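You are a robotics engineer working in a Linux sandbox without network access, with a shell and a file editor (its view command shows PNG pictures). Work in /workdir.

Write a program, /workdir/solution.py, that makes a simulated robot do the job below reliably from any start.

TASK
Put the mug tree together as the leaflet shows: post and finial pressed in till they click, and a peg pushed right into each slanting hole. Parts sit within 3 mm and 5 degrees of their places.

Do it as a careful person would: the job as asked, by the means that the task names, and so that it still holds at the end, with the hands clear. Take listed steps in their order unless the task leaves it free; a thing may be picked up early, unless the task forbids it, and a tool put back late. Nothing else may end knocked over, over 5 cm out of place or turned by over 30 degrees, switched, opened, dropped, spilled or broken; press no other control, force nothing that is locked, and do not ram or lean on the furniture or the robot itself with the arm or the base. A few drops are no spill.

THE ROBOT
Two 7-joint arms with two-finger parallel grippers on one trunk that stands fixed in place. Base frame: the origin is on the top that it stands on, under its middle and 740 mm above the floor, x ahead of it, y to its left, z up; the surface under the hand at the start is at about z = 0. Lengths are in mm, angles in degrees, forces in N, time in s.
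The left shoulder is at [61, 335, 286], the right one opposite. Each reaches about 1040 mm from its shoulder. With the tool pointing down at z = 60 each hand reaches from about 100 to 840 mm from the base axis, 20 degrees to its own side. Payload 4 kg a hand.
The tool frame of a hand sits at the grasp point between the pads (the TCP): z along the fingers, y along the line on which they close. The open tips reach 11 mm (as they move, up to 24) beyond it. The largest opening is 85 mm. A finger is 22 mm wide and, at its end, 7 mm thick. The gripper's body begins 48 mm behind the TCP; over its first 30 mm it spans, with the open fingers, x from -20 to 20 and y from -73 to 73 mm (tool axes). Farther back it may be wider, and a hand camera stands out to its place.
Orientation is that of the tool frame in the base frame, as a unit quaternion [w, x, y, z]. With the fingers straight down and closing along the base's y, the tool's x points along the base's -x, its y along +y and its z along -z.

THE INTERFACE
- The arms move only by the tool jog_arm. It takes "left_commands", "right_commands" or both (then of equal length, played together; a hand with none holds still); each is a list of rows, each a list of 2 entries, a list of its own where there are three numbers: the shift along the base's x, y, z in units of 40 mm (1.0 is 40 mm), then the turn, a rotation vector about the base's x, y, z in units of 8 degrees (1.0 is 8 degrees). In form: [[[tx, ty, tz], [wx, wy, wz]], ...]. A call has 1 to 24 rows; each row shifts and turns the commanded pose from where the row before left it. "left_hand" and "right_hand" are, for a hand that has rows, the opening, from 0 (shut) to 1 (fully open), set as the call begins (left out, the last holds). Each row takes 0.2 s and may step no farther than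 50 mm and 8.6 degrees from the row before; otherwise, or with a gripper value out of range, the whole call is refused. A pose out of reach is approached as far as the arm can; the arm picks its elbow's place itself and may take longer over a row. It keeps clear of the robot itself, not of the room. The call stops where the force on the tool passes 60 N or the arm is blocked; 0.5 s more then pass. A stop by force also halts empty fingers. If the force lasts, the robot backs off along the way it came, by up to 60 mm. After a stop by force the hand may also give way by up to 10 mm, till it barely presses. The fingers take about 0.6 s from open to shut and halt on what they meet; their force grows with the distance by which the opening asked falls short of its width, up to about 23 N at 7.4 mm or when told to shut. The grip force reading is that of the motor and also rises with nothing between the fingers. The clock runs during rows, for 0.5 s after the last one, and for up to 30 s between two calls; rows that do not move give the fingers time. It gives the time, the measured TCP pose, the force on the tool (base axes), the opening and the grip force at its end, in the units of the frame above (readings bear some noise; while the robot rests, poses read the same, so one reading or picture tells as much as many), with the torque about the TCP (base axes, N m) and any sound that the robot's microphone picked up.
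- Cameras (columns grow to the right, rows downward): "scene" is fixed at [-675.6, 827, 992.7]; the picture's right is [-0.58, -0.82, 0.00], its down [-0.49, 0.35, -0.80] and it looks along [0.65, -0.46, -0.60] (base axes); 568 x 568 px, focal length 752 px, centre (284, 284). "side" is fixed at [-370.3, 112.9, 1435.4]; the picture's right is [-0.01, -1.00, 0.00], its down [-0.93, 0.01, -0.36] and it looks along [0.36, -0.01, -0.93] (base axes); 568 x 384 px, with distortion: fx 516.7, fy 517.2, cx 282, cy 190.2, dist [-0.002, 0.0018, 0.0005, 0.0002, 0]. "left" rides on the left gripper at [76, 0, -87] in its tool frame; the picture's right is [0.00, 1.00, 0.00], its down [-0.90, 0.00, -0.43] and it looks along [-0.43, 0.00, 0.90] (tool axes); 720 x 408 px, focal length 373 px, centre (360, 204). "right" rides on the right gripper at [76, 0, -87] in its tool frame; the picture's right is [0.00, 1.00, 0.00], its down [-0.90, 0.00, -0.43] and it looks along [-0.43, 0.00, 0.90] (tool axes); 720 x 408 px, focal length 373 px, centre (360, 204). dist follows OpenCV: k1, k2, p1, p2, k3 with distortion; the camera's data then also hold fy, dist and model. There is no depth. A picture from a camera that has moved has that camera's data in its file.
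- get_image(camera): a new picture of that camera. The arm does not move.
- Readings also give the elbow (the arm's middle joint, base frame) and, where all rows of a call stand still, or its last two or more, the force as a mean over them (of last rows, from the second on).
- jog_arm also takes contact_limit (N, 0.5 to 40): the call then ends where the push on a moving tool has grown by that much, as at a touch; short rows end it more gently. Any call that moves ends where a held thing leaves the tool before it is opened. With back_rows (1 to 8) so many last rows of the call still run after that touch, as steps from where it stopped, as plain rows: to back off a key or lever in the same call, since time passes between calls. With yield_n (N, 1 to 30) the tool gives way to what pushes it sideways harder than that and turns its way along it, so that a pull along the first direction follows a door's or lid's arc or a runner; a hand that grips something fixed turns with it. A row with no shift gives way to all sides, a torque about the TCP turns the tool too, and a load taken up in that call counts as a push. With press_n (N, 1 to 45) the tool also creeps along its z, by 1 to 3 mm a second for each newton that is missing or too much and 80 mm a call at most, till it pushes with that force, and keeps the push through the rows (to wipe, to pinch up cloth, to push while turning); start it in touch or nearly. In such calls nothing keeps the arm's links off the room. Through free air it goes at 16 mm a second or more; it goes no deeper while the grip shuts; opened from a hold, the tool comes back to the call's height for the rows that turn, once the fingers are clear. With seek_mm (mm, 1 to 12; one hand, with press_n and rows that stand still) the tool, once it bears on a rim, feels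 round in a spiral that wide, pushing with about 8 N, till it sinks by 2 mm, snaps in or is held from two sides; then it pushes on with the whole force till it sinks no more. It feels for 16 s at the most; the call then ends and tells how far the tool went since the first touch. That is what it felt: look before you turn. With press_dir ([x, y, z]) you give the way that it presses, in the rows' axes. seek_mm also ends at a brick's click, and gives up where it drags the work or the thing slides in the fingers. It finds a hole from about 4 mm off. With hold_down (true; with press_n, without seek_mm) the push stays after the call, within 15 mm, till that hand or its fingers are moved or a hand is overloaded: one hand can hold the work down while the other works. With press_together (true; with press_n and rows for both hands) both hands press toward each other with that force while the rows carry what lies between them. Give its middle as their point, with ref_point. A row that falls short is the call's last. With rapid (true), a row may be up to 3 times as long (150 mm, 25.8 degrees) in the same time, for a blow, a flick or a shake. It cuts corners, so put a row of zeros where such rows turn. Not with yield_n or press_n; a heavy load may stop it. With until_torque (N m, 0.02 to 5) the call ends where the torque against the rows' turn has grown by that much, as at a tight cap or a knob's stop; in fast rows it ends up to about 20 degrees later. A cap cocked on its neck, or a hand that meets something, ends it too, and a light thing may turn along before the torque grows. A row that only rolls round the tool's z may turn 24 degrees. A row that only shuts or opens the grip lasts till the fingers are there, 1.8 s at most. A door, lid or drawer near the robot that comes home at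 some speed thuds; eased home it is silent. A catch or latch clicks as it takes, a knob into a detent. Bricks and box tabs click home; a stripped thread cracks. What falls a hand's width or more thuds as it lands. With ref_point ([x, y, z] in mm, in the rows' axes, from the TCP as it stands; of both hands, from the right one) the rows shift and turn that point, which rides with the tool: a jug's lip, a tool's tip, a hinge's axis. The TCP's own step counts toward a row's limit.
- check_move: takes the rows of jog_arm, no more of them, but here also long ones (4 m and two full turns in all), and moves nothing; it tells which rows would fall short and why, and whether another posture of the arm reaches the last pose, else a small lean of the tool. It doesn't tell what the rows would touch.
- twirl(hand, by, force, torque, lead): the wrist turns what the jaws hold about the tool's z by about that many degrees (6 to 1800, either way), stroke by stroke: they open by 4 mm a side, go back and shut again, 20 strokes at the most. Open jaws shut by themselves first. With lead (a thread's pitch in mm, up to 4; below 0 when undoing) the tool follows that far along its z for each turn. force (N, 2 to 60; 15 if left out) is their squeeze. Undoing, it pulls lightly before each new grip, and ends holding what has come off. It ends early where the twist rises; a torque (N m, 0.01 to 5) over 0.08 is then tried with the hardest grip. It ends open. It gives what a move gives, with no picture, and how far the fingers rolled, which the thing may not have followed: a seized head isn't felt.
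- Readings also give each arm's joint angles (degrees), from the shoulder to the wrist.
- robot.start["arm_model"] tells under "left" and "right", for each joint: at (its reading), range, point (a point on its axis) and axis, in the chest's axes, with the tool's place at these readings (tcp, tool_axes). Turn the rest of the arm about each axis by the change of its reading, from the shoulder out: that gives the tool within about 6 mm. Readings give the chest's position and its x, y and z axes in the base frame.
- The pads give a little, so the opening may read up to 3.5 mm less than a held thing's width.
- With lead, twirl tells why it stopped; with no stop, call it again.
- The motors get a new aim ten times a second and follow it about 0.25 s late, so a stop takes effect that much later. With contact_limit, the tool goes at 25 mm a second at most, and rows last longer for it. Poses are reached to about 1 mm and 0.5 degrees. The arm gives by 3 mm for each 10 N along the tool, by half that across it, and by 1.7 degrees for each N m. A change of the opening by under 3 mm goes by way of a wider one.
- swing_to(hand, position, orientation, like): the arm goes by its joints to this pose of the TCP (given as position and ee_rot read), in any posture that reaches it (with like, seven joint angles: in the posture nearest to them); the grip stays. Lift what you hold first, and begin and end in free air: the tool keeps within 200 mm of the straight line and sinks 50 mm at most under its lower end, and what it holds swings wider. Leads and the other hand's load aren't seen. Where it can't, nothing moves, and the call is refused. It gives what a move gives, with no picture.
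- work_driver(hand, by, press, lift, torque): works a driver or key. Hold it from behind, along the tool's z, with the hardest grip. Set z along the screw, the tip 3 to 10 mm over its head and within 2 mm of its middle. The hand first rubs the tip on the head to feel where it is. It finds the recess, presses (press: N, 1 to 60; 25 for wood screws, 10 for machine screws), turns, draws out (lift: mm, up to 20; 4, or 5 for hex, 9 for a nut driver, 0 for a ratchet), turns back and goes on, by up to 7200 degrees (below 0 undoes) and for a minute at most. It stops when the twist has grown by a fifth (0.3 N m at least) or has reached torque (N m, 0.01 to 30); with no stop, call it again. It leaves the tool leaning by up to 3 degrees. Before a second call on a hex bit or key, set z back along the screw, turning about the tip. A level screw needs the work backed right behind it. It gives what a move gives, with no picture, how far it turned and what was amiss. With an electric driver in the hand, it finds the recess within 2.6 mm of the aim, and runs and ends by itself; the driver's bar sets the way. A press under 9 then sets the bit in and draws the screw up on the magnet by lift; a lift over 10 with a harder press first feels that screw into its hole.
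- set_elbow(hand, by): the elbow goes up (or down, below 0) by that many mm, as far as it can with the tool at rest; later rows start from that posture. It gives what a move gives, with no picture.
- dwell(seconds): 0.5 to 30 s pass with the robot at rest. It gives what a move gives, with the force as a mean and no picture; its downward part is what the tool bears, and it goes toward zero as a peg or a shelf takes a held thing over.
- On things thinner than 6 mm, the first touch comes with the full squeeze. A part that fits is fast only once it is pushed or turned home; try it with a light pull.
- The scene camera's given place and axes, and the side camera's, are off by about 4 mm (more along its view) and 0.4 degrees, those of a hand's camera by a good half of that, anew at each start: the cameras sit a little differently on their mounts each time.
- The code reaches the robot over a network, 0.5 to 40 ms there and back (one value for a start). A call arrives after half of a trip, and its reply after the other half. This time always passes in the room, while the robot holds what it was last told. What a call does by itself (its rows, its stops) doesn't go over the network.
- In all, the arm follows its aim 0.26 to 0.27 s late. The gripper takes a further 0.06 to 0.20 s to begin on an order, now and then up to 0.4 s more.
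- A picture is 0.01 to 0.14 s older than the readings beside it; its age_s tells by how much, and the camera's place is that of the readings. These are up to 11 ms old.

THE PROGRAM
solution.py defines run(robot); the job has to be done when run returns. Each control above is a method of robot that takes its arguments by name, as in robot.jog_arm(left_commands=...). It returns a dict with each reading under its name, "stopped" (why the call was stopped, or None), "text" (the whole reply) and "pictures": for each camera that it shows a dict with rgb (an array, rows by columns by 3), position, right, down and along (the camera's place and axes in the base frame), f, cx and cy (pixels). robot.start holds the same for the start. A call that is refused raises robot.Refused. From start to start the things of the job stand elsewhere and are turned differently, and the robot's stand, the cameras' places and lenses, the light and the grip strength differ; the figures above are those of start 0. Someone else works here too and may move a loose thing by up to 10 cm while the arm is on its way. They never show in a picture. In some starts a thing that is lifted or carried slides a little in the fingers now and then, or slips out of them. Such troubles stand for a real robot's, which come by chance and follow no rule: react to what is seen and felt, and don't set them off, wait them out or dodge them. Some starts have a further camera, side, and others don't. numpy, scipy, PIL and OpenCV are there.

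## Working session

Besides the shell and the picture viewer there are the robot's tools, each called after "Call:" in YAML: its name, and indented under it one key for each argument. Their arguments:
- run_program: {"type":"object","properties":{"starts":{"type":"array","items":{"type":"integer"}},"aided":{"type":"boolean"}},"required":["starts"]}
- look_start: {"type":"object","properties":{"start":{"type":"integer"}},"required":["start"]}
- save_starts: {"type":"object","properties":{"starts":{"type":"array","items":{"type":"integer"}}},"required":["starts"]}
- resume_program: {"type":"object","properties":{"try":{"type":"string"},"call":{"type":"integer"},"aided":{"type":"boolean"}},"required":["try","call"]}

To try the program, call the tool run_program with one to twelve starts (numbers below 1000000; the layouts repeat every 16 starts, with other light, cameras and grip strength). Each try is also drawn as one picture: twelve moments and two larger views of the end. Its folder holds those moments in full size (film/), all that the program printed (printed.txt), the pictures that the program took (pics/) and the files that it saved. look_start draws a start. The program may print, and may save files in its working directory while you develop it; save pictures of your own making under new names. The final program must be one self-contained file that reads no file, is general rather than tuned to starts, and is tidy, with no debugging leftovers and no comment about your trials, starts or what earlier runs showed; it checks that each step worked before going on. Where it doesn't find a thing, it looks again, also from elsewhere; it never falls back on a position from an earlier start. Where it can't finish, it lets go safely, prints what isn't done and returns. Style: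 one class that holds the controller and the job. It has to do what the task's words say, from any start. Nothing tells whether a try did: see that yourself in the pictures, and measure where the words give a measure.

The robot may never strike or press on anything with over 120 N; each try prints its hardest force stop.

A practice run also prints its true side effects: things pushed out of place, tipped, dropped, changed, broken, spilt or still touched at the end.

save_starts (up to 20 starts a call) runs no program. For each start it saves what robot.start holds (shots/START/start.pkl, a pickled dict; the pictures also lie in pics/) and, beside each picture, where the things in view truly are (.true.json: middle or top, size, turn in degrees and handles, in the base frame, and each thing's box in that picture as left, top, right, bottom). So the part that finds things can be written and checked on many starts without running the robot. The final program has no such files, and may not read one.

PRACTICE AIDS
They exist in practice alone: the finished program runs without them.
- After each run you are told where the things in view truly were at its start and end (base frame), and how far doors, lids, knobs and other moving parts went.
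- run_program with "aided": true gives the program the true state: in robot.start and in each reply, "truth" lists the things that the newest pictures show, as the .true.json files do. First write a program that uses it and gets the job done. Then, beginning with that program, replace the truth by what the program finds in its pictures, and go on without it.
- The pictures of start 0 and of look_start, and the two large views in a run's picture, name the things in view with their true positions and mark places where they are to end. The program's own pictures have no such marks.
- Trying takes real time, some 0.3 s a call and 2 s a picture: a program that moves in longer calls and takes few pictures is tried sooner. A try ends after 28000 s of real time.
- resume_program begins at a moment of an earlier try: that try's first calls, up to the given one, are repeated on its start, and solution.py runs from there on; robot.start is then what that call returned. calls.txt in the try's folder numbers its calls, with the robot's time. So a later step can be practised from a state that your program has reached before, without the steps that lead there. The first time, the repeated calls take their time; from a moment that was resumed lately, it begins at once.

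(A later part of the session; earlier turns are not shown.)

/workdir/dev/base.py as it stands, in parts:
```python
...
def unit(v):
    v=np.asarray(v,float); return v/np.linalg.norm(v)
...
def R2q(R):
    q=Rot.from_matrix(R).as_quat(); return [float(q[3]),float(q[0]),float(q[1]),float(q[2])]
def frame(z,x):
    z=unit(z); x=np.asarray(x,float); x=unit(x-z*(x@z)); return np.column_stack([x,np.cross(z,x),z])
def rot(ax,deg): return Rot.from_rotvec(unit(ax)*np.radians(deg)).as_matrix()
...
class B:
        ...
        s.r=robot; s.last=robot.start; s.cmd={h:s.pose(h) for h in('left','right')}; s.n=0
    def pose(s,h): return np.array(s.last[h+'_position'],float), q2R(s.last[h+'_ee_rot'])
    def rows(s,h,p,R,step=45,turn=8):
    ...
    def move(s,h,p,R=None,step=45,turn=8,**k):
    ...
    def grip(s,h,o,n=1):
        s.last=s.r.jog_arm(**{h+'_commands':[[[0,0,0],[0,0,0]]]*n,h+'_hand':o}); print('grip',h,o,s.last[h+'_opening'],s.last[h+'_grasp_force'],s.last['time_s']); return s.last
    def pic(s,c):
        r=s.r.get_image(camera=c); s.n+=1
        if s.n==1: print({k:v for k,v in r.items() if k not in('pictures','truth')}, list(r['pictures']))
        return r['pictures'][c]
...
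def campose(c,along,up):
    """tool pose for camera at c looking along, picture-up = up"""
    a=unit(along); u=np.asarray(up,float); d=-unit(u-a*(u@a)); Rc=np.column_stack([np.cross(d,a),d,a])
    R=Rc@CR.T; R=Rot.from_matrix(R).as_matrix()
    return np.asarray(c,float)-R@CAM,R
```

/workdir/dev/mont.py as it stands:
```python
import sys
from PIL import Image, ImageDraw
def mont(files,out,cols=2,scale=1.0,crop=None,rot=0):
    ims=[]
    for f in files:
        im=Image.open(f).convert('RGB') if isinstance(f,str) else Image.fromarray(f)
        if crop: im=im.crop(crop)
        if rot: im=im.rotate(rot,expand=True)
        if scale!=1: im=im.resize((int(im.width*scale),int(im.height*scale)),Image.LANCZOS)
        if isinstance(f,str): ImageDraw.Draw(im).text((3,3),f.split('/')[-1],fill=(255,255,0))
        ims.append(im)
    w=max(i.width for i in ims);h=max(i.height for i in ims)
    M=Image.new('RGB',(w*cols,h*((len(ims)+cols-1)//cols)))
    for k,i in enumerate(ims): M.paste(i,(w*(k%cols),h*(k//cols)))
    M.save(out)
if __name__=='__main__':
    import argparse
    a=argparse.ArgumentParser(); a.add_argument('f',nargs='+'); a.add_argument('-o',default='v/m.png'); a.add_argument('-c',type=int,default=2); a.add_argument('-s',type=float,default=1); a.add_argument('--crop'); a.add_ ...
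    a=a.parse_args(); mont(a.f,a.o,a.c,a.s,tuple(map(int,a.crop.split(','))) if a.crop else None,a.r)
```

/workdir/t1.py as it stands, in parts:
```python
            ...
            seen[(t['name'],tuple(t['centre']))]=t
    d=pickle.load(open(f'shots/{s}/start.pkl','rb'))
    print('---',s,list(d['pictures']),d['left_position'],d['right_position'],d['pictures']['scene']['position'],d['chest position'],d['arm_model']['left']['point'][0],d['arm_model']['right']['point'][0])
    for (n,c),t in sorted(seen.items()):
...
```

View /workdir/v/m.png

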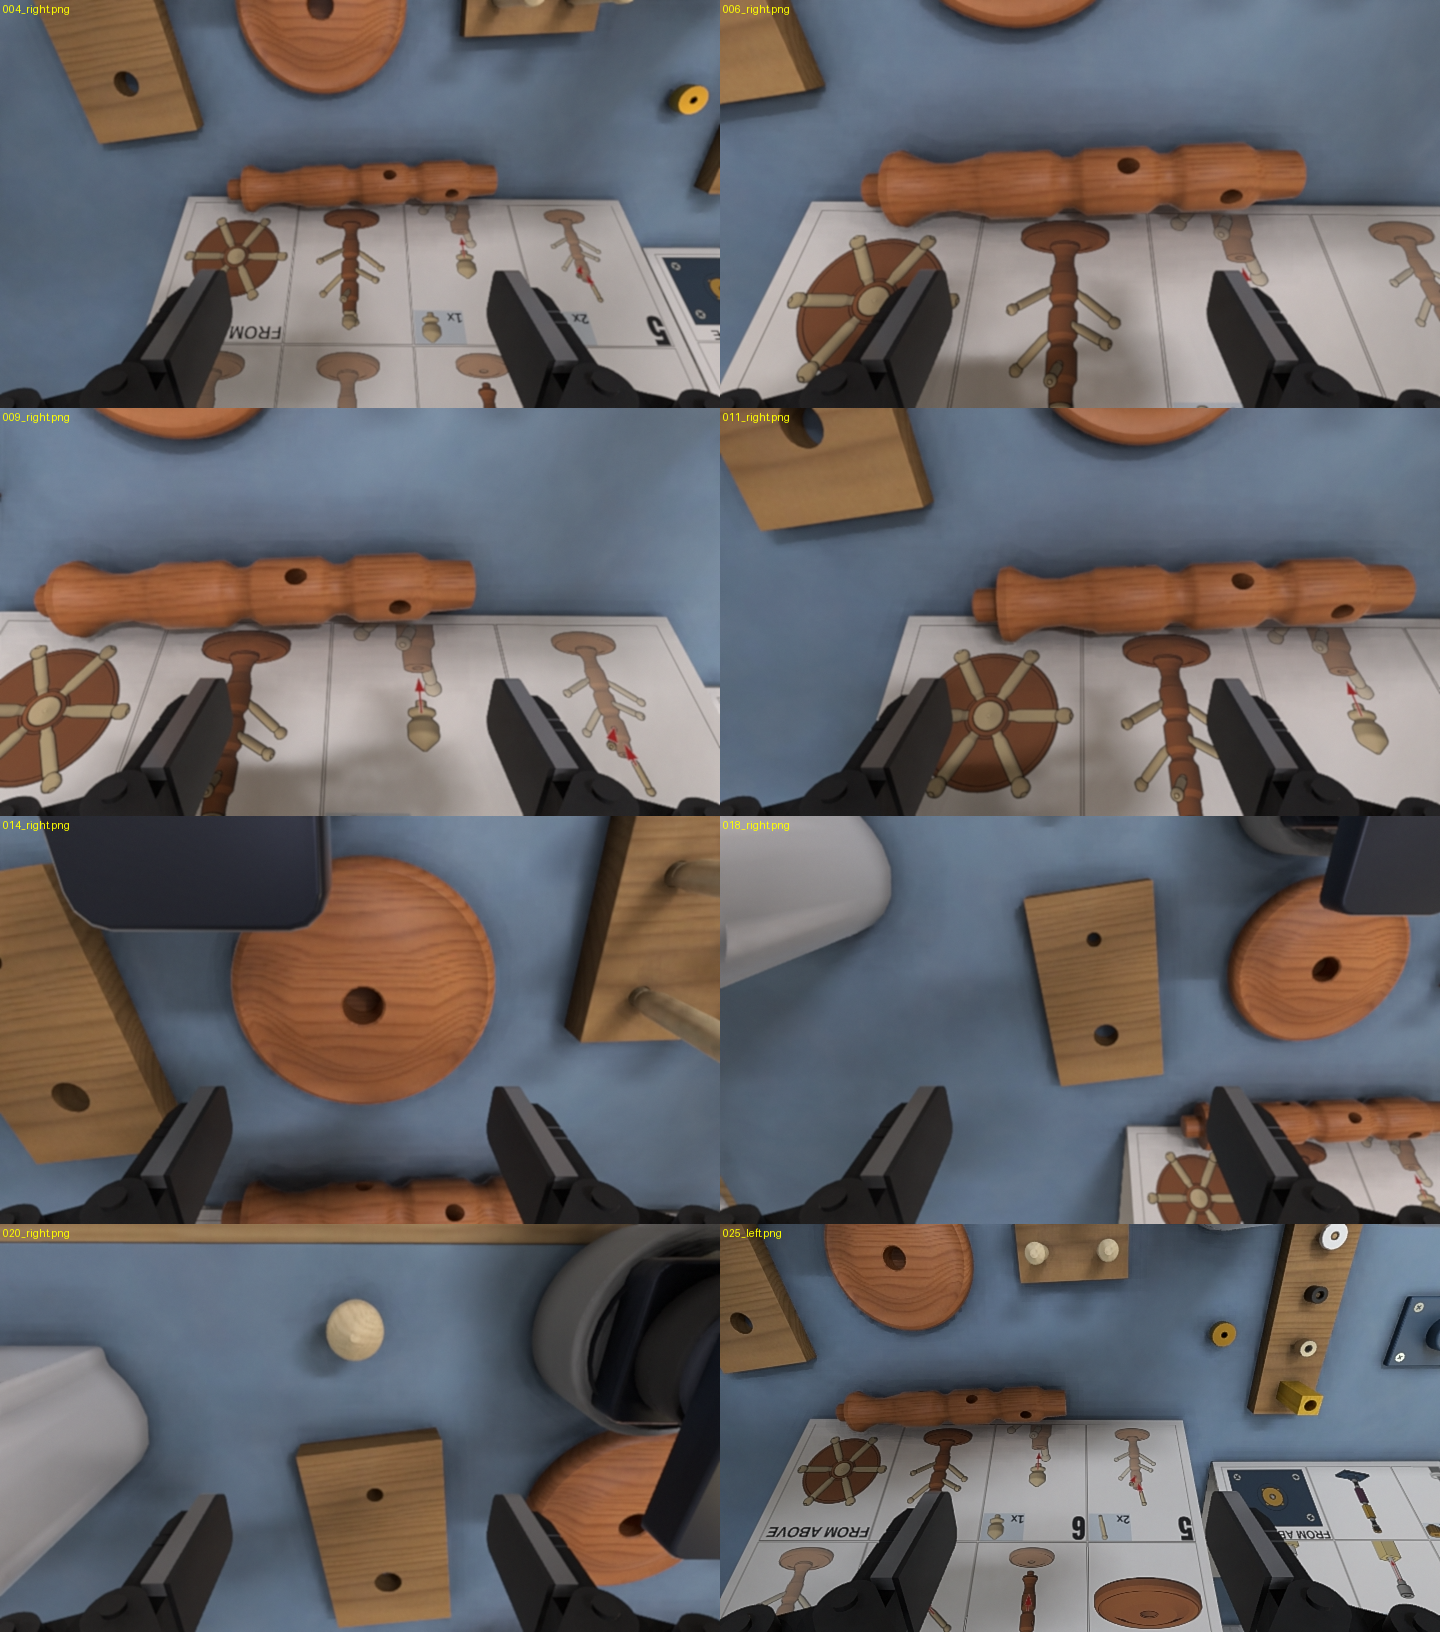

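```bash
cd /workdir; cat > dev/io_.py <<'E'
import json, numpy as np, cv2
from PIL import Image
def load(f):
    f=f.replace('.png','')
    p=json.load(open(f+'.json')); p={k:(np.array(v,float) if isinstance(v,list) else v) for k,v in p.items()}
    p['rgb']=np.array(Image.open(f+'.png').convert('RGB')); return p
def proj(p,X):
    d=np.asarray(X,float)-p['position']; z=d@p['along']
    return np.stack([p['cx']+p['f']*(d@p['right'])/z,p['cy']+p.get('fy',p['f'])*(d@p['down'])/z],-1)
def ray(p,uv):
    uv=np.asarray(uv,float); d=p['along']+((uv[...,0:1]-p['cx'])/p['f'])*p['right']+((uv[...,1:2]-p['cy'])/p.get('fy',p['f']))*p['down']
    return d/np.linalg.norm(d,axis=-1,keepdims=True)
def onz(p,uv,z):
    d=ray(p,uv); return p['position']+d*((z-p['position'][2])/d[...,2:3])
def rect(p,O,U,V,ur,vr,k=4):
    u=np.arange(ur[0],ur[1],1/k); v=np.arange(vr[0],vr[1],1/k)
    X=np.asarray(O,float)+u[None,:,None]*np.asarray(U)+v[:,None,None]*np.asarray(V)
    uv=proj(p,X).astype(np.float32)-0.5
    return cv2.remap(p['rgb'],uv[...,0],uv[...,1],cv2.INTER_CUBIC)
E
cat > t2.py <<'E'
import sys; sys.path.insert(0,'dev')
from io_ import *
out=[]
for n in ('006','009','011'):
    p=load(f'runs/003_start9/pics/{n}_right')
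    a=np.array([-np.sin(np.radians(2)),np.cos(np.radians(2)),0]); O=np.array([274,66,21.])-120*a
    v=O-p['position']; v-=a*(v@a); v/=np.linalg.norm(v); V=np.cross(a,v)
    im=rect(p,O,a,V,(-10,250),(-30,30),6).copy()
    for s in range(0,250,10): cv2.line(im,((s+10)*6,0),((s+10)*6,20),(255,255,0),1); cv2.putText(im,str(s),((s+10)*6+2,32),0,0.4,(255,255,0))
    for r in range(-25,30,5): cv2.line(im,(0,(r+30)*6),(20,(r+30)*6),(255,255,0),1)
    out.append(im)
Image.fromarray(np.vstack(out)).save('v/m.png')
E
python3 t2.py;  P=runs/003_start9/pics; python3 dev/mont.py -o v/m2.png $P/027_left.png $P/029_left.png $P/032_left.png $P/036_left.png
```

```text
(no output)
```

View /workdir/v/m.png

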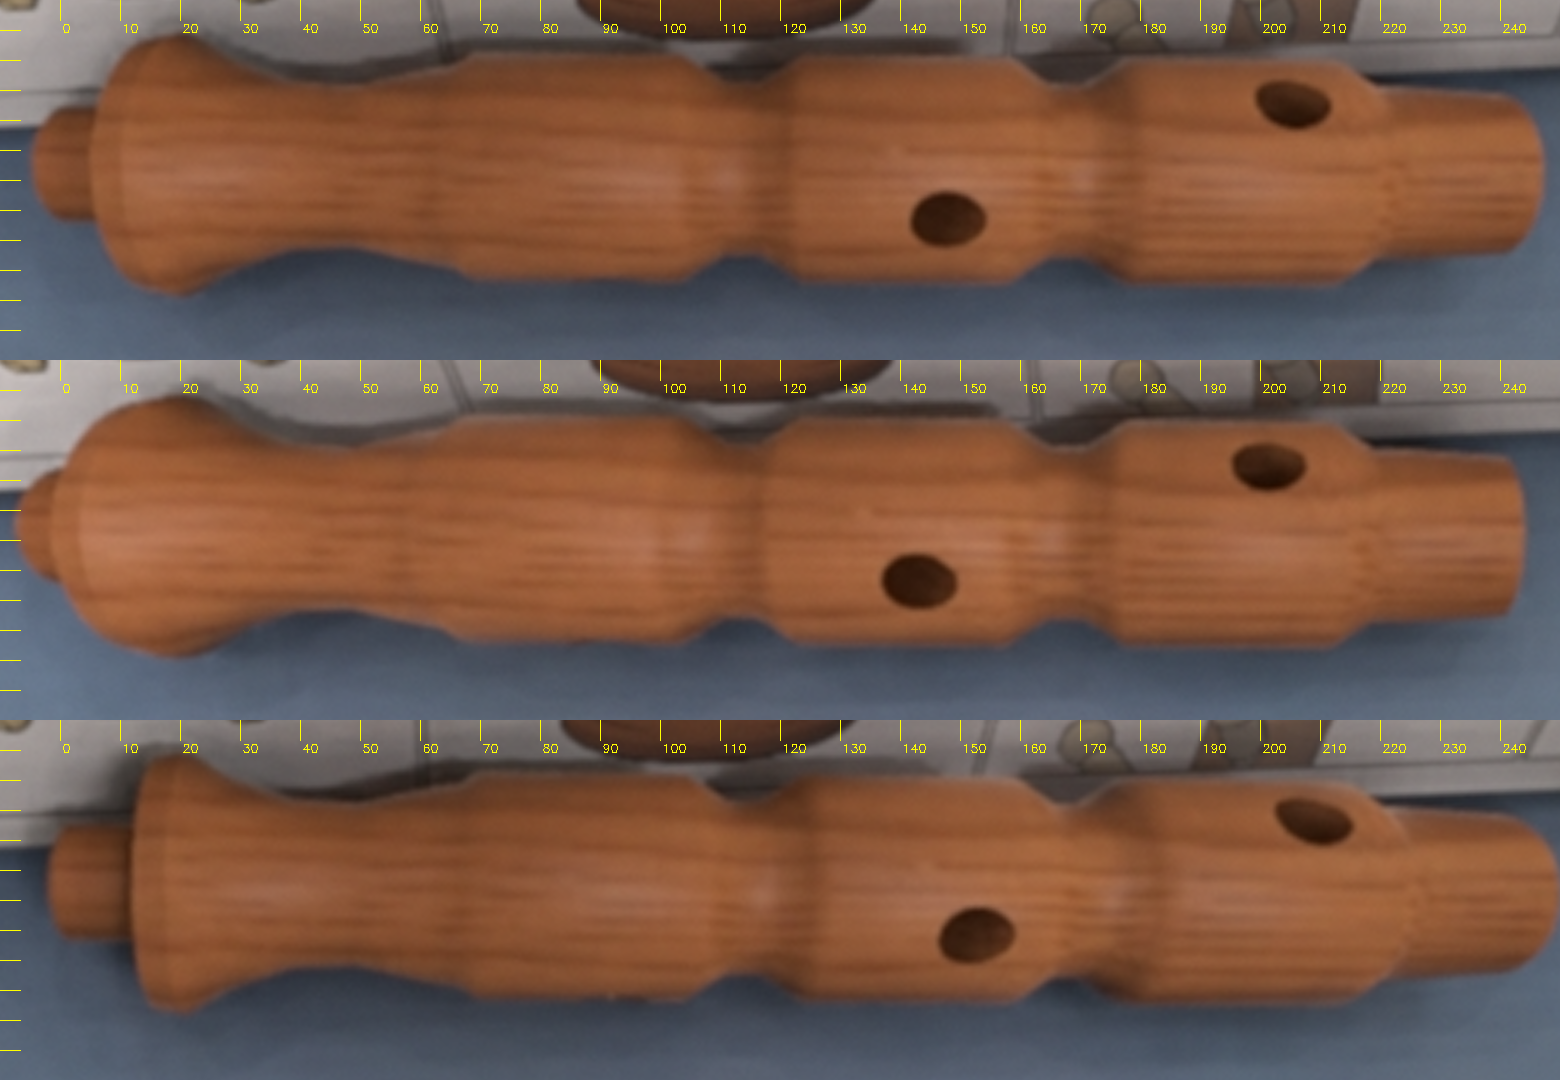

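View /workdir/v/m2.png

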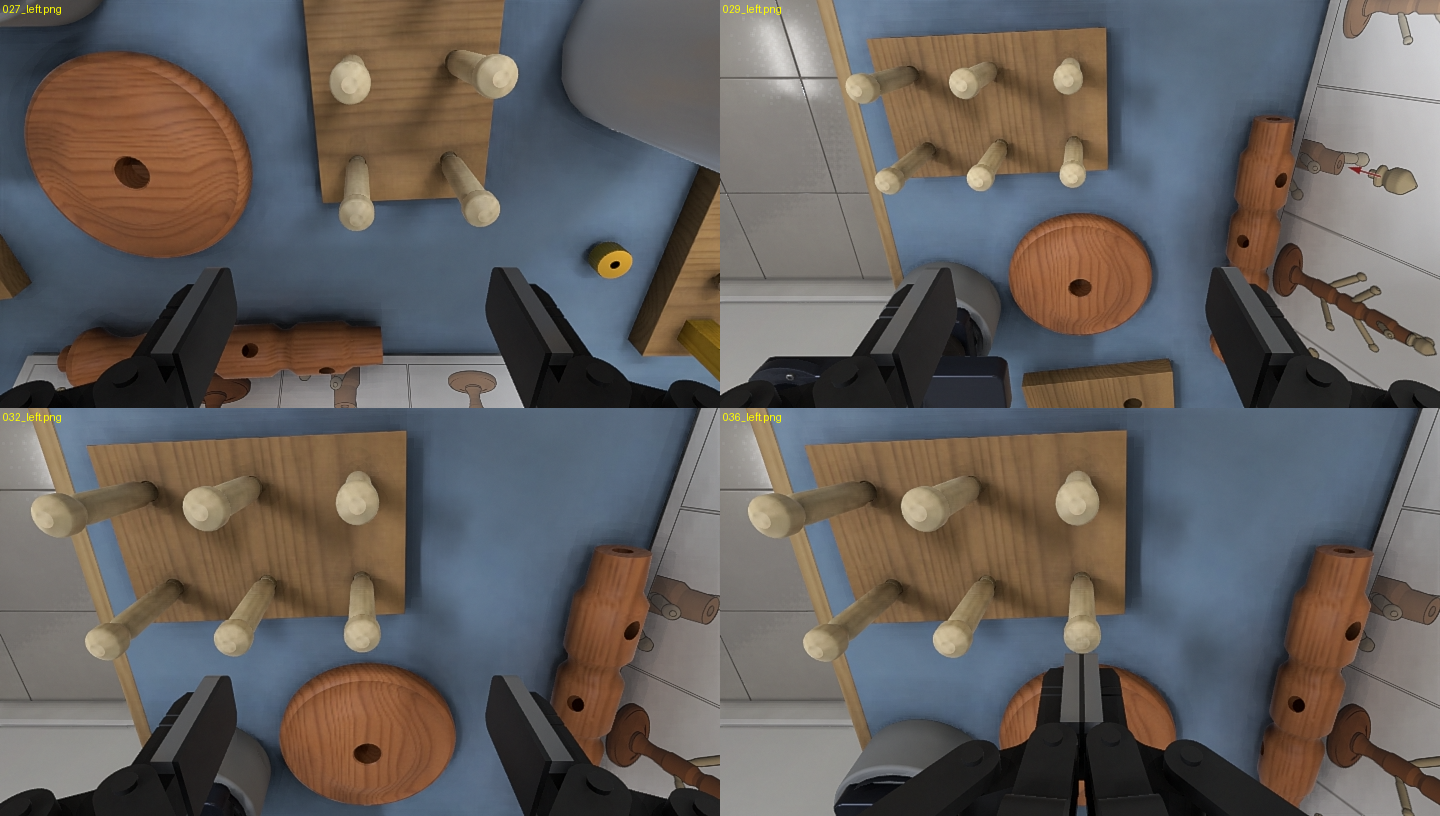

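```bash
cd /workdir; cat > t3.py <<'E'
import sys; sys.path.insert(0,'dev')
from io_ import *
out=[]
for s,c in ((0,'scene'),(11,'scene'),(4,'scene'),(15,'scene')):
    p=load(f'shots/{s}/pics/000_{c}')
    im=rect(p,[0,0,0],[0,-1,0],[-1,0,0],(-600,1100),(-800,200),0.45).copy()
    for y in range(-1100,700,100):
        u=int((-y+600)*0.45); cv2.line(im,(u,0),(u,450),(255,255,0),1) if y%500==0 else cv2.line(im,(u,0),(u,450),(120,120,0),1); cv2.putText(im,str(y),(u+1,12),0,0.35,(255,255,0))
    for x in range(-200,800,100):
        v=int((-x+800)*0.45); cv2.line(im,(0,v),(765,v),(120,120,0),1); cv2.putText(im,str(x),(1,v-2),0,0.35,(255,255,0))
    out.append(im)
Image.fromarray(np.vstack([np.hstack(out[:2]),np.hstack(out[2:])])).save('v/m.png')
import pickle
for s in (0,1,5,15):
    d=pickle.load(open(f'shots/{s}/start.pkl','rb')); print(d['arm_model']['right']['at'],d['arm_model']['left']['at'],d['arm_model']['right']['point'][1])
E
python3 t3.py
```

```text
[52.33, 25.63, 2.67, 69.37, -1.25, 84.98, 130.14] [10.22, 25.87, 50.84, 86.08, -20.26, 77.66, -137.86] [64.3, -333.3, 0.0]
[20.55, 27.6, -21.57, 82.97, 10.43, 71.34, 136.69] [28.48, 23.2, 58.82, 95.55, -20.62, 73.01, -145.57] [61.9, -335.0, 0.0]
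[19.25, 27.13, -21.71, 85.17, 10.36, 69.67, 137.59] [45.58, 19.83, 72.65, 95.98, -19.29, 78.52, -149.96] [61.8, -335.1, 0.0]
[-15.07, 25.77, 28.83, 79.46, -12.38, 77.89, -135.94] [42.31, 23.29, -7.06, 83.62, 2.91, 73.28, 130.38] [58.6, -335.2, 0.0]
```

View /workdir/v/m.png

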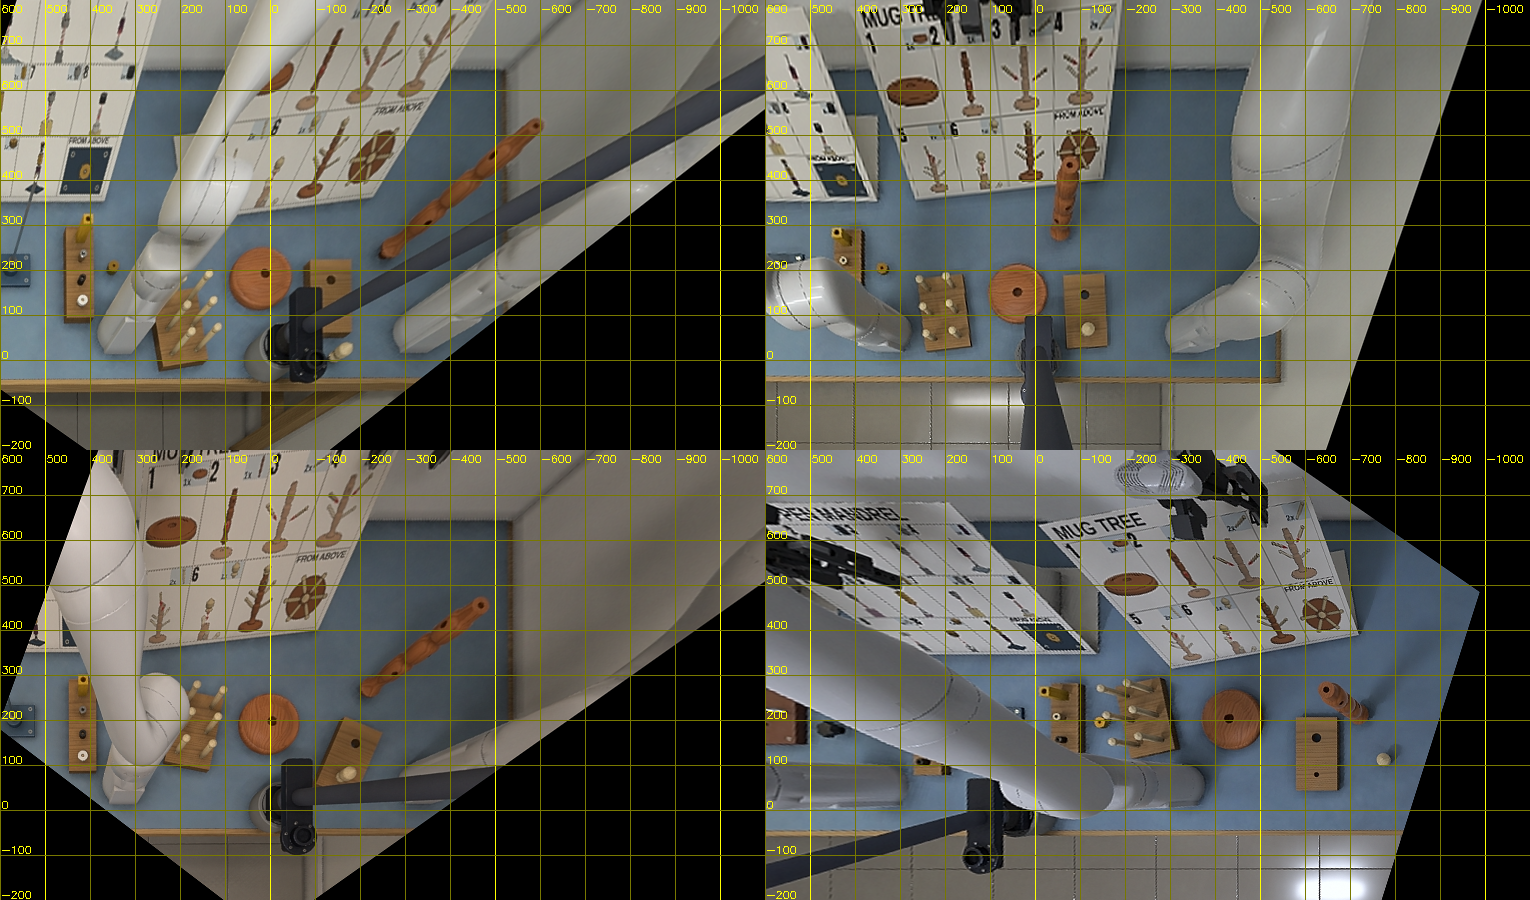

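```bash
cd /workdir; cat >> dev/base.py <<'E'
class Kin:
    def __init__(s,robot,h):
        m=robot.start['arm_model'][h]; o=np.array(robot.start['chest position']); A=np.array(robot.start['chest axes']).T
        s.at=np.array(m['at']); s.lim=np.array(m['range']); s.P=np.array(m['point'])@A.T+o; s.W=np.array([unit(a) for a in m['axis']])@A.T
        s.tcp=A@m['tcp']+o; s.R=Rot.from_matrix(A@np.array(m['tool_axes']).T).as_matrix()
        s.K=np.array([np.cross(np.eye(3),w) for w in s.W])
    def fk(s,q):
        q=np.atleast_2d(q); a=np.radians(q-s.at); n=len(q); R=np.tile(np.eye(3),(n,1,1)); t=np.zeros((n,3)); P=np.zeros((n,7,3)); W=P.copy()
        for i in range(7):
            P[:,i]=R@s.P[i]+t; W[:,i]=R@s.W[i]
            R=R@(np.eye(3)+np.sin(a[:,i])[:,None,None]*s.K[i]+(1-np.cos(a[:,i]))[:,None,None]*(s.K[i]@s.K[i]))
            t=P[:,i]-R@s.P[i]
        return R@s.tcp+t,R@s.R,P,W
    def ik(s,p,R,q,it=60):
        q=np.array(np.atleast_2d(q),float)
        for _ in range(it):
            pp,RR,P,W=s.fk(q)
            e=np.hstack([(p-pp)/300,Rot.from_matrix(R@RR.transpose(0,2,1)).as_rotvec()])
            J=np.concatenate([np.cross(W,pp[:,None]-P)/300,W],2).transpose(0,2,1)
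            d=(J.transpose(0,2,1)@np.linalg.solve(J@J.transpose(0,2,1)+1e-3*np.eye(6),e[...,None]))[...,0]
            d*=np.minimum(1,0.4/(1e-9+np.abs(d).max(1)))[:,None]
            q+=np.degrees(d); q[:,::2]=(q[:,::2]+180)%360-180; q=np.clip(q,s.lim[:,0]+3,s.lim[:,1]-3)
        return q,np.linalg.norm(e,axis=1)<2e-3
def swing(b,h,p,R,like=None):
    k=Kin(b.r,h); q0=np.array(b.last[h+'_joint angles'])
    if like is None:
        rng=np.random.default_rng(0); q,ok=k.ik(np.array(p,float),R,np.vstack([q0,q0+rng.normal(0,40,(100,7))]))
        q=q[ok]; P=k.fk(q)[2]; c=np.abs(q-q0).sum(1)-P[:,3,2]*0.5+1000*(P[:,3,1]<-450)*(b.r.start['right_position'][1]>-400); like=q[np.argmin(c)]
    t=b.last['time_s']
    try: b.last=b.r.swing_to(hand=h,position=list(map(float,p)),orientation=R2q(R),like=list(map(float,like)))
    except b.r.Refused as e: print('REFUSED',e); return
    b.cmd[h]=(np.array(p,float),R); pp,RR=b.pose(h)
    print('swing',h,np.array(p),'err',pp-p,round(np.degrees(Rot.from_matrix(RR@R.T).magnitude()),2),'like',np.array(like),'dq',np.array(b.last[h+'_joint angles'])-like,'dt',round(b.last['time_s']-t,1),b.last['stopped'],'fkerr',k.fk(b.last[h+'_joint angles'])[0][0]-pp)
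def extra(r):
    return [l for l in r['text'].split('\n') if not l.startswith(('left_','right_','chest','time_s')) and 'joints allow' not in l]
E
cat dev/base.py > solution.py; cat >> solution.py <<'E'
def run(robot):
    b=B(robot)
    D=frame([0,0,-1],[-1,0,0])
    r=robot.check_move(right_commands=[[[0,0,1],[0,0,0]],[[-5,-8,-6],[0,0,0]]]); print(r)
    swing(b,'right',[300,-150,400],D)
    swing(b,'left',*campose([300,200,490],[0,-1,0],[0,0,1])); b.pic('left')
    b.move('right',[300,-150,400],rot([0,0,1],90)@D); b.pic('left')
    b.grip('right',0); b.pic('left')
    b.move('right',[300,-150,400],D); b.pic('left')
    b.grip('right',1)
    swing(b,'left',[400,400,400],D)
    swing(b,'right',[232,-262,330],D)
    b.move('right',[232,-262,198],D,step=25); b.pic('right')
    b.grip('right',0); b.pic('right')
    b.move('right',[232,-262,250],D,step=15); b.pic('right')
    print(extra(b.last), robot.dwell(seconds=1)['right_force'])
    b.move('right',[175,17,250],D,step=25); b.pic('right')
    b.move('right',[175,17,226],D,step=15); b.pic('right')
    b.move('right',[175,17,226],D)
    for z in (222,220,218,216,214,212,210,208,206,204,202,200,198,196):
        r=b.move('right',[175,17,z],D); print(extra(r),r['right_wrist_torque'],[t for t in r['truth'] if 'mug' in t['name']])
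        if r['right_force'][2]>45 or r['stopped']: break
    b.pic('right'); b.pic('scene')
E
```

```text
(no output)
```

Call:
run_program:
  starts: [0]
  aided: true

```text
start 0: the program crashed; ended at 3 s after 2 calls; force stops 0; side effects: none; picture: runs/004_start0/film.png
truly, at the start (base frame, mm): mug tree foot middle [175.0, 17.0, 11.0], turned 95.0 degrees; maple peg middle [3.0, 221.0, 45.0], turned -81.0 degrees; maple peg middle [11.0, 167.0, 45.0], turned -81.0 degrees; maple peg middle [57.0, 229.0, 45.0], turned -81.0 degrees; maple peg middle [65.0, 176.0, 45.0], turned -81.0 degrees; maple peg middle [111.0, 238.0, 45.0], turned -81.0 degrees; maple peg middle [120.0, 184.0, 45.0], turned -81.0 degrees; mug tree post middle [232.0, -262.0, 120.0], turned 161.0 degrees; maple finial middle [0.0, -144.0, 24.0], turned -46.0 degrees; leaflet middle [447.0, 570.0, 133.0], turned -90.0 degrees; leaflet middle [427.0, -17.0, 133.0], turned -83.0 degrees; yellow pen blank middle [255.0, 420.0, 40.0], turned -90.0 degrees; end bushing middle [207.0, 420.0, 27.0], turned -90.0 degrees; purple pen blank middle [255.0, 720.0, 44.0], turned -90.0 degrees; right peg board middle [183.0, 420.0, 20.0], turned -90.0 degrees; black spacer middle [159.0, 420.0, 25.0], turned -90.0 degrees
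truly, at the end (base frame, mm): mug tree foot middle [175.0, 17.0, 11.0], turned 95.0 degrees; maple peg middle [3.0, 221.0, 45.0], turned -81.0 degrees; maple peg middle [11.0, 167.0, 45.0], turned -81.0 degrees; maple peg middle [57.0, 229.0, 45.0], turned -81.0 degrees; maple peg middle [65.0, 176.0, 45.0], turned -81.0 degrees; maple peg middle [111.0, 238.0, 45.0], turned -81.0 degrees; maple peg middle [120.0, 184.0, 45.0], turned -81.0 degrees; mug tree post middle [232.0, -262.0, 120.0], turned 161.0 degrees; maple finial middle [0.0, -144.0, 24.0], turned -46.0 degrees; leaflet middle [447.0, 570.0, 133.0], turned -90.0 degrees; yellow pen blank middle [255.0, 420.0, 40.0], turned -90.0 degrees; leaflet middle [427.0, -17.0, 133.0], turned -83.0 degrees; end bushing middle [207.0, 420.0, 27.0], turned -90.0 degrees; purple pen blank middle [255.0, 720.0, 44.0], turned -90.0 degrees; right peg board middle [183.0, 420.0, 20.0], turned -90.0 degrees; black spacer middle [159.0, 420.0, 25.0], turned -90.0 degrees
-144.0, 24.0], 'size': [28.0, 28.0, 47.0], 'yaw': -46.0, 'tilt': 0, 'foot_top_z': [0.0, 47.0]}, {'name': 'leaflet', 'centre': [447.0, 570.0, 133.0], 'size': [420.0, 193.0, 265.0], 'yaw': -90.0, 'tilt': 0, 'foot_top_z': [0.0, 265.0]}, {'name': 'leaflet', 'centre': [427.0, -17.0, 133.0], 'size': [420.0, 193.0, 265.0], 'yaw': -83.0, 'tilt': 0, 'foot_top_z': [0.0, 265.0]}, {'name': 'yellow pen blank', 'centre': [255.0, 420.0, 40.0], 'size': [20.0, 20.0, 44.0], 'yaw': -90.0, 'tilt': 0, 'foot_top_z': [18.0, 62.0]}, {'name': 'end bushing', 'centre': [207.0, 420.0, 27.0], 'size': [16.0, 16.0, 18.0], 'yaw': -90.0, 'tilt': 180, 'foot_top_z': [18.0, 36.0]}, {'name': 'purple pen blank', 'centre': [255.0, 720.0, 44.0], 'size': [20.0, 20.0, 52.0], 'yaw': -90.0, 'tilt':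 0, 'foot_top_z': [18.0, 70.0]}, {'name': 'right peg board', 'centre': [183.0, 420.0, 20.0], 'size': [60.0, 200.0, 40.0], 'yaw': -90.0, 'tilt': 0, 'foot_top_z': [0.0, 40.0]}, {'name': 'black spacer', 'centre': [159.0, 420.0, 25.0], 'size': [15.0, 15.0, 14.0], 'yaw': -90.0, 'tilt': 0, 'foot_top_z': [18.0, 32.0]}], 'pictures': {}}
swing right [ 300 -150  400] err [-0.4 -0.6  0. ] 0.38 like [ 51.93  -2.43  14.55  91.78   0.61  90.56 142.63] dq [-4.53 -0.07 -4.55  0.12  0.09 -0.16  0.07] dt 2.5 None fkerr [-0.15 -0.09 -0.12]
Traceback (most recent call last):
  File "solution.py", line 87, in run
    swing(b,'left',*campose([300,200,490],[0,-1,0],[0,0,1])); b.pic('left')
    ~~~~~^^^^^^^^^^^^^^^^^^^^^^^^^^^^^^^^^^^^^^^^^^^^^^^^^^^
  File "solution.py", line 74, in swing
    q=q[ok]; P=k.fk(q)[2]; c=np.abs(q-q0).sum(1)-P[:,3,2]*0.5+1000*(P[:,3,1]<-450)*(b.r.start['right_position'][1]>-400); like=q[np.argmin(c)]
                                                                                                                                 ~~~~~~~~~^^^
ValueError: attempt to get argmin of an empty sequence
```

```bash
cd /workdir; python3 - <<'E'
s=open('solution.py').read()
s=s.replace("r=robot.check_move(right_commands=[[[0,0,1],[0,0,0]],[[-5,-8,-6],[0,0,0]]]); print(r)","r=robot.check_move(right_commands=[[[0,0,1],[0,0,0]],[[-5,-8,-6],[0,0,0]]]); print(r['text'])")
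s=s.replace("[300,-150,400]","[420,-250,400]").replace("campose([300,200,490],[0,-1,0],[0,0,1])","campose([420,130,540],[0,-1,0],[0,0,-1])")
open('solution.py','w').write(s)
import pickle,solution as S,numpy as np
class R: start=pickle.load(open('shots/0/start.pkl','rb'))
k=S.Kin(R,'left')
for up in ([0,0,1],[0,0,-1]):
    p,Rr=S.campose([420,130,540],[0,-1,0],up)
    q,ok=k.ik(p,Rr,np.random.normal(0,60,(200,7))); print(ok.sum(),q[ok][:4],k.fk(q[ok][:4])[2][:,3] if ok.any() else 0)
E
```

```text
187 [[  -1.64   30.35   -8.83  121.06 -105.43  105.6   150.55]
 [ -34.03   45.92  -58.73  119.86   84.45  -73.19  -23.25]
 [ 138.66  -89.27   73.56  122.77  108.83  -13.92  -30.96]
 [  11.52   29.82    8.93  121.45   71.25 -114.    -32.34]] [[271.5  341.54 649.5 ]
 [302.72 504.06 582.52]
 [382.53 600.36 297.19]
 [266.99 293.42 650.43]]
173 [[ -50.95   26.97  -89.47   81.97  150.64  -62.51   66.54]
 [ -36.72   54.35 -123.51   82.28   29.38   60.91 -158.12]
 [-119.4   -22.02  -93.64   82.06  -86.93  113.34  -85.46]
 [ -12.17   71.69 -155.32   83.05 -108.64  -89.24   -4.44]] [[167.58 481.22 663.77]
 [322.5  544.92 535.47]
 [129.76 181.4  673.46]
 [446.09 431.28 420.55]]
```

Call:
run_program:
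  starts: [0]
  aided: true

```text
start 0: the program ran to its end; ended at 42 s after 41 calls; force stops 0; side effects: none; picture: runs/005_start0/film.png
truly, at the start (base frame, mm): mug tree foot middle [175.0, 17.0, 11.0], turned 95.0 degrees; maple peg middle [3.0, 221.0, 45.0], turned -81.0 degrees; maple peg middle [11.0, 167.0, 45.0], turned -81.0 degrees; maple peg middle [57.0, 229.0, 45.0], turned -81.0 degrees; maple peg middle [65.0, 176.0, 45.0], turned -81.0 degrees; maple peg middle [111.0, 238.0, 45.0], turned -81.0 degrees; maple peg middle [120.0, 184.0, 45.0], turned -81.0 degrees; mug tree post middle [232.0, -262.0, 120.0], turned 161.0 degrees; maple finial middle [0.0, -144.0, 24.0], turned -46.0 degrees; leaflet middle [447.0, 570.0, 133.0], turned -90.0 degrees; leaflet middle [427.0, -17.0, 133.0], turned -83.0 degrees; yellow pen blank middle [255.0, 420.0, 40.0], turned -90.0 degrees; end bushing middle [207.0, 420.0, 27.0], turned -90.0 degrees; purple pen blank middle [255.0, 720.0, 44.0], turned -90.0 degrees; right peg board middle [183.0, 420.0, 20.0], turned -90.0 degrees; black spacer middle [159.0, 420.0, 25.0], turned -90.0 degrees
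truly, at the end (base frame, mm): mug tree foot middle [175.0, 17.0, 11.0], turned 95.0 degrees; maple peg middle [3.0, 221.0, 45.0], turned -81.0 degrees; maple peg middle [11.0, 167.0, 45.0], turned -81.0 degrees; maple peg middle [57.0, 229.0, 45.0], turned -81.0 degrees; maple peg middle [65.0, 176.0, 45.0], turned -81.0 degrees; maple peg middle [111.0, 238.0, 45.0], turned -81.0 degrees; maple peg middle [120.0, 184.0, 45.0], turned -81.0 degrees; mug tree post middle [232.0, -262.0, 120.0], turned 161.0 degrees; maple finial middle [0.0, -144.0, 24.0], turned -46.0 degrees; post board middle [128.0, -130.0, 9.0], turned -90.0 degrees; leaflet middle [427.0, -17.0, 133.0], turned -83.0 degrees; dowel board middle [61.0, 202.0, 9.0], turned -81.0 degrees; leaflet middle [447.0, 570.0, 133.0], turned -90.0 degrees; knurled mandrel nut middle [198.0, 345.0, 8.0], turned -90.0 degrees; yellow pen blank middle [255.0, 420.0, 40.0], turned -90.0 degrees; end bushing middle [207.0, 420.0, 27.0], turned -90.0 degrees
e right [175  17 204] err [-0.3 -0.1 -1. ] 0.26 F [-0.3, 0.1, 0.6] None t 39.1 [27.5, 26.3, -60.8, 108.9, 26.5, 60.1, 80.5]
['hardest press of base, trunk or arm so far: 66 N', 'stops so far: 3'] [0.01, 0.01, 0.0] [{'name': 'mug tree foot', 'centre': [175.0, 17.0, 11.0], 'size': [132.0, 132.0, 22.0], 'yaw': 95.0, 'tilt': 0, 'foot_top_z': [0.0, 22.0]}, {'name': 'mug tree post', 'centre': [232.0, -262.0, 120.0], 'size': [44.0, 44.0, 240.0], 'yaw': 161.0, 'tilt': 0, 'foot_top_z': [0.0, 240.0]}]
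move right [175  17 202] err [-0.6  0.1 -1.5] 0.26 F [0.2, 0.2, -0.1] None t 39.9 [27.7, 26.5, -60.6, 109.1, 26.8, 59.8, 80.3]
['hardest press of base, trunk or arm so far: 66 N', 'stops so far: 3'] [0.0, 0.02, 0.0] [{'name': 'mug tree foot', 'centre': [175.0, 17.0, 11.0], 'size': [132.0, 132.0, 22.0], 'yaw': 95.0, 'tilt': 0, 'foot_top_z': [0.0, 22.0]}, {'name': 'mug tree post', 'centre': [232.0, -262.0, 120.0], 'size': [44.0, 44.0, 240.0], 'yaw': 161.0, 'tilt': 0, 'foot_top_z': [0.0, 240.0]}]
move right [175  17 200] err [-0.3  0.2 -0.7] 0.26 F [0.2, -0.6, -0.6] None t 40.6 [27.8, 26.6, -60.4, 109.3, 26.9, 59.6, 80.2]
['hardest press of base, trunk or arm so far: 66 N', 'stops so far: 3'] [0.02, 0.02, -0.03] [{'name': 'mug tree foot', 'centre': [175.0, 17.0, 11.0], 'size': [132.0, 132.0, 22.0], 'yaw': 95.0, 'tilt': 0, 'foot_top_z': [0.0, 22.0]}, {'name': 'mug tree post', 'centre': [232.0, -262.0, 120.0], 'size': [44.0, 44.0, 240.0], 'yaw': 161.0, 'tilt': 0, 'foot_top_z': [0.0, 240.0]}]
move right [175  17 198] err [-0.2  0.2 -0.8] 0.26 F [0.3, 0.1, 0.1] None t 41.4 [28.0, 26.8, -60.2, 109.5, 27.1, 59.2, 80.0]
['hardest press of base, trunk or arm so far: 66 N', 'stops so far: 3'] [0.0, -0.01, -0.01] [{'name': 'mug tree foot', 'centre': [175.0, 17.0, 11.0], 'size': [132.0, 132.0, 22.0], 'yaw': 95.0, 'tilt': 0, 'foot_top_z': [0.0, 22.0]}, {'name': 'mug tree post', 'centre': [232.0, -262.0, 120.0], 'size': [44.0, 44.0, 240.0], 'yaw': 161.0, 'tilt': 0, 'foot_top_z': [0.0, 240.0]}]
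move right [175  17 196] err [-0.3  0.5 -0.9] 0.26 F [0.1, 0.1, 0.1] None t 42.1 [28.2, 26.9, -60.1, 109.7, 27.4, 58.9, 79.8]
['hardest press of base, trunk or arm so far: 66 N', 'stops so far: 3'] [0.0, 0.02, -0.01] [{'name': 'mug tree foot', 'centre': [175.0, 17.0, 11.0], 'size': [132.0, 132.0, 22.0], 'yaw': 95.0, 'tilt': 0, 'foot_top_z': [0.0, 22.0]}, {'name': 'mug tree post', 'centre': [232.0, -262.0, 120.0], 'size': [44.0, 44.0, 240.0], 'yaw': 161.0, 'tilt': 0, 'foot_top_z': [0.0, 240.0]}]
```

```bash
cd /workdir; R=runs/005_start0; grep -E '^(move|grip|swing|REF|stopp|row|all|right hand|the )' $R/printed.txt | cut -c1-260 | head -32; head -5 $R/printed.txt | cut -c1-600;  python3 dev/mont.py $(ls $R/pics/*left.png | sed -n 2,5p)
```

```text
right hand would fall short: row 2 (row 2: joint 4 at its end (1 is at the shoulder); short by 48.0 mm and 0.0 degrees; no clear posture reaches the last pose from here; it does with the tool turned by [-11.0, 11.0, 0.0] degrees about the base axes)
swing right [ 420 -250  400] err [-0.1  0.  -0.3] 0.26 like [ 16.16   7.33   4.55  81.51  -0.58  91.17 168.36] dq [-0.86 -0.03 -0.85  0.09 -0.02 -0.07 -0.06] dt 3.0 None fkerr [-0.18 -0.24  0.01]
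swing left [420.    18.77 571.2 ] err [-0.3  -0.17  0.2 ] 0.38 like [ 11.27   6.26   7.4   83.79 -65.28  86.45 -91.71] dq [ 0.93 -0.06  0.9  -0.29  0.28  0.15 -0.19] dt 3.3 None fkerr [-0.2   0.14  0.12]
move right [ 420 -250  400] err [-0.2 -0.5  1.4] 42.61 F [-1.1, 0.5, 0.3] stopped in row 8 (right hand): the arm was blocked; the commanded pose is now the measured one t 9.2 [-40.1, 35.1, -99.2, 79.8, 36.0, 103.5, 176.0]
the right upper arm leant on something, up to 23 N
stopped in row 8 (right hand): the arm was blocked; the commanded pose is now the measured one
grip right 0 0.1 17.7 10.6
move right [ 420 -250  400] err [-0.2 -0.6 -0.1] 0.58 F [-0.1, 0.6, 0.0] None t 12.3 [-40.9, 25.7, -85.0, 79.7, 26.0, 97.4, 139.5]
grip right 1 85.4 0.1 13.9
swing left [400 400 400] err [ 0.1 -0.1 -0.2] 0.28 like [  11.74    4.13   26.07   85.49   -1.81   90.81 -165.78] dq [-3.94  0.17 -4.17 -0.29  0.11  0.19 -0.42] dt 4.6 None fkerr [0.12 0.17 0.24]
swing right [ 232 -262  330] err [105.7  -0.4  59.8] 3.67 like [-124.33   18.87 -153.36  115.55    8.44   81.52  148.48] dq [ 52.33   4.43  41.16 -20.55  11.46   9.48  -7.58] dt 2.6 stopped (right hand): the arm was blocked (upper arm on something outside); th
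move right [ 232 -262  198] err [106.7  -0.4  61.5] 3.1 F [0.4, -0.4, -0.6] None t 22.8 [-64.3, 24.4, -98.3, 115.4, 24.9, 67.5, 137.4]
the right upper arm leant on something, up to 45 N
grip right 0 0.0 18.8 24.4
move right [ 232 -262  250] err [102.8   0.8   9.9] 3.03 F [-0.4, -0.1, -0.1] stopped in row 2 (right hand): the arm was blocked (upper arm on something outside); the commanded pose is now the measured one t 25.2 [-64.4, 24.3, -99.2, 115.7, 24.9, 67.9, 137.2]
the right upper arm leant on something, up to 67 N
stopped in row 2 (right hand): the arm was blocked (upper arm on something outside); the commanded pose is now the measured one
move right [175  17 250] err [-0.9 -0.2 -1.5] 0.16 F [-0.1, 0.0, 0.0] None t 30.1 [24.3, 22.8, -64.2, 103.7, 22.3, 67.4, 84.4]
move right [175  17 226] err [-0.8  0.3 -1.5] 0.26 F [0.7, -0.4, -0.1] None t 31.0 [26.0, 24.6, -62.5, 106.5, 24.4, 63.6, 82.4]
move right [175  17 226] err [-0.6  0.1 -1.3] 0.26 F [0.3, 0.6, -0.6] None t 31.8 [25.8, 24.5, -62.6, 106.6, 24.4, 63.5, 82.5]
move right [175  17 222] err [-0.9  0.4 -1.8] 0.26 F [0.5, 0.6, 0.0] None t 32.5 [26.2, 24.9, -62.2, 107.0, 24.8, 62.9, 82.1]
move right [175  17 220] err [-0.8  0.2 -0.9] 0.26 F [0.9, -0.4, 0.0] None t 33.3 [26.3, 25.0, -62.1, 107.1, 25.0, 62.7, 82.0]
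move right [175  17 218] err [-0.3  0.2 -1.6] 0.26 F [-0.5, 0.1, -0.8] None t 34.0 [26.5, 25.2, -61.9, 107.4, 25.2, 62.3, 81.8]
move right [175  17 216] err [-0.5  0.3 -1. ] 0.26 F [-0.9, -0.1, 0.5] None t 34.7 [26.6, 25.3, -61.8, 107.6, 25.3, 62.1, 81.7]
move right [175  17 214] err [-0.5  0.2 -1. ] 0.26 F [0.4, -0.1, -0.5] None t 35.5 [26.8, 25.5, -61.6, 107.8, 25.5, 61.7, 81.5]
move right [175  17 212] err [-0.4  0.5 -1.2] 0.26 F [-0.9, 0.5, 0.9] None t 36.2 [26.9, 25.6, -61.4, 108.0, 25.7, 61.4, 81.3]
move right [175  17 210] err [-0.6  0.3 -1. ] 0.26 F [-0.4, 0.0, -0.9] None t 37.0 [27.1, 25.8, -61.3, 108.3, 26.0, 61.1, 81.1]
move right [175  17 208] err [-0.7  0.2 -1.2] 0.26 F [-1.4, 0.6, 0.1] None t 37.7 [27.3, 26.0, -61.1, 108.5, 26.2, 60.7, 80.9]
move right [175  17 206] err [-0.5  0.2 -1.8] 0.26 F [0.6, -0.2, -0.6] None t 38.4 [27.4, 26.2, -60.9, 108.8, 26.4, 60.4, 80.7]
move right [175  17 204] err [-0.3 -0.1 -1. ] 0.26 F [-0.3, 0.1, 0.6] None t 39.1 [27.5, 26.3, -60.8, 108.9, 26.5, 60.1, 80.5]
move right [175  17 202] err [-0.6  0.1 -1.5] 0.26 F [0.2, 0.2, -0.1] None t 39.9 [27.7, 26.5, -60.6, 109.1, 26.8, 59.8, 80.3]
move right [175  17 200] err [-0.3  0.2 -0.7] 0.26 F [0.2, -0.6, -0.6] None t 40.6 [27.8, 26.6, -60.4, 109.3, 26.9, 59.6, 80.2]
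right hand would fall short: row 2 (row 2: joint 4 at its end (1 is at the shoulder); short by 48.0 mm and 0.0 degrees; no clear posture reaches the last pose from here; it does with the tool turned by [-11.0, 11.0, 0.0] degrees about the base axes)
swing right [ 420 -250  400] err [-0.1  0.  -0.3] 0.26 like [ 16.16   7.33   4.55  81.51  -0.58  91.17 168.36] dq [-0.86 -0.03 -0.85  0.09 -0.02 -0.07 -0.06] dt 3.0 None fkerr [-0.18 -0.24  0.01]
swing left [420.    18.77 571.2 ] err [-0.3  -0.17  0.2 ] 0.38 like [ 11.27   6.26   7.4   83.79 -65.28  86.45 -91.71] dq [ 0.93 -0.06  0.9  -0.29  0.28  0.15 -0.19] dt 3.3 None fkerr [-0.2   0.14  0.12]
{'stopped': None, 'text': 'taken', 'taken': ''} ['left']
move right [ 420 -250  400] err [-0.2 -0.5  1.4] 42.61 F [-1.1, 0.5, 0.3] stopped in row 8 (right hand): the arm was blocked; the commanded pose is now the measured one t 9.2 [-40.1, 35.1, -99.2, 79.8, 36.0, 103.5, 176.0]
```

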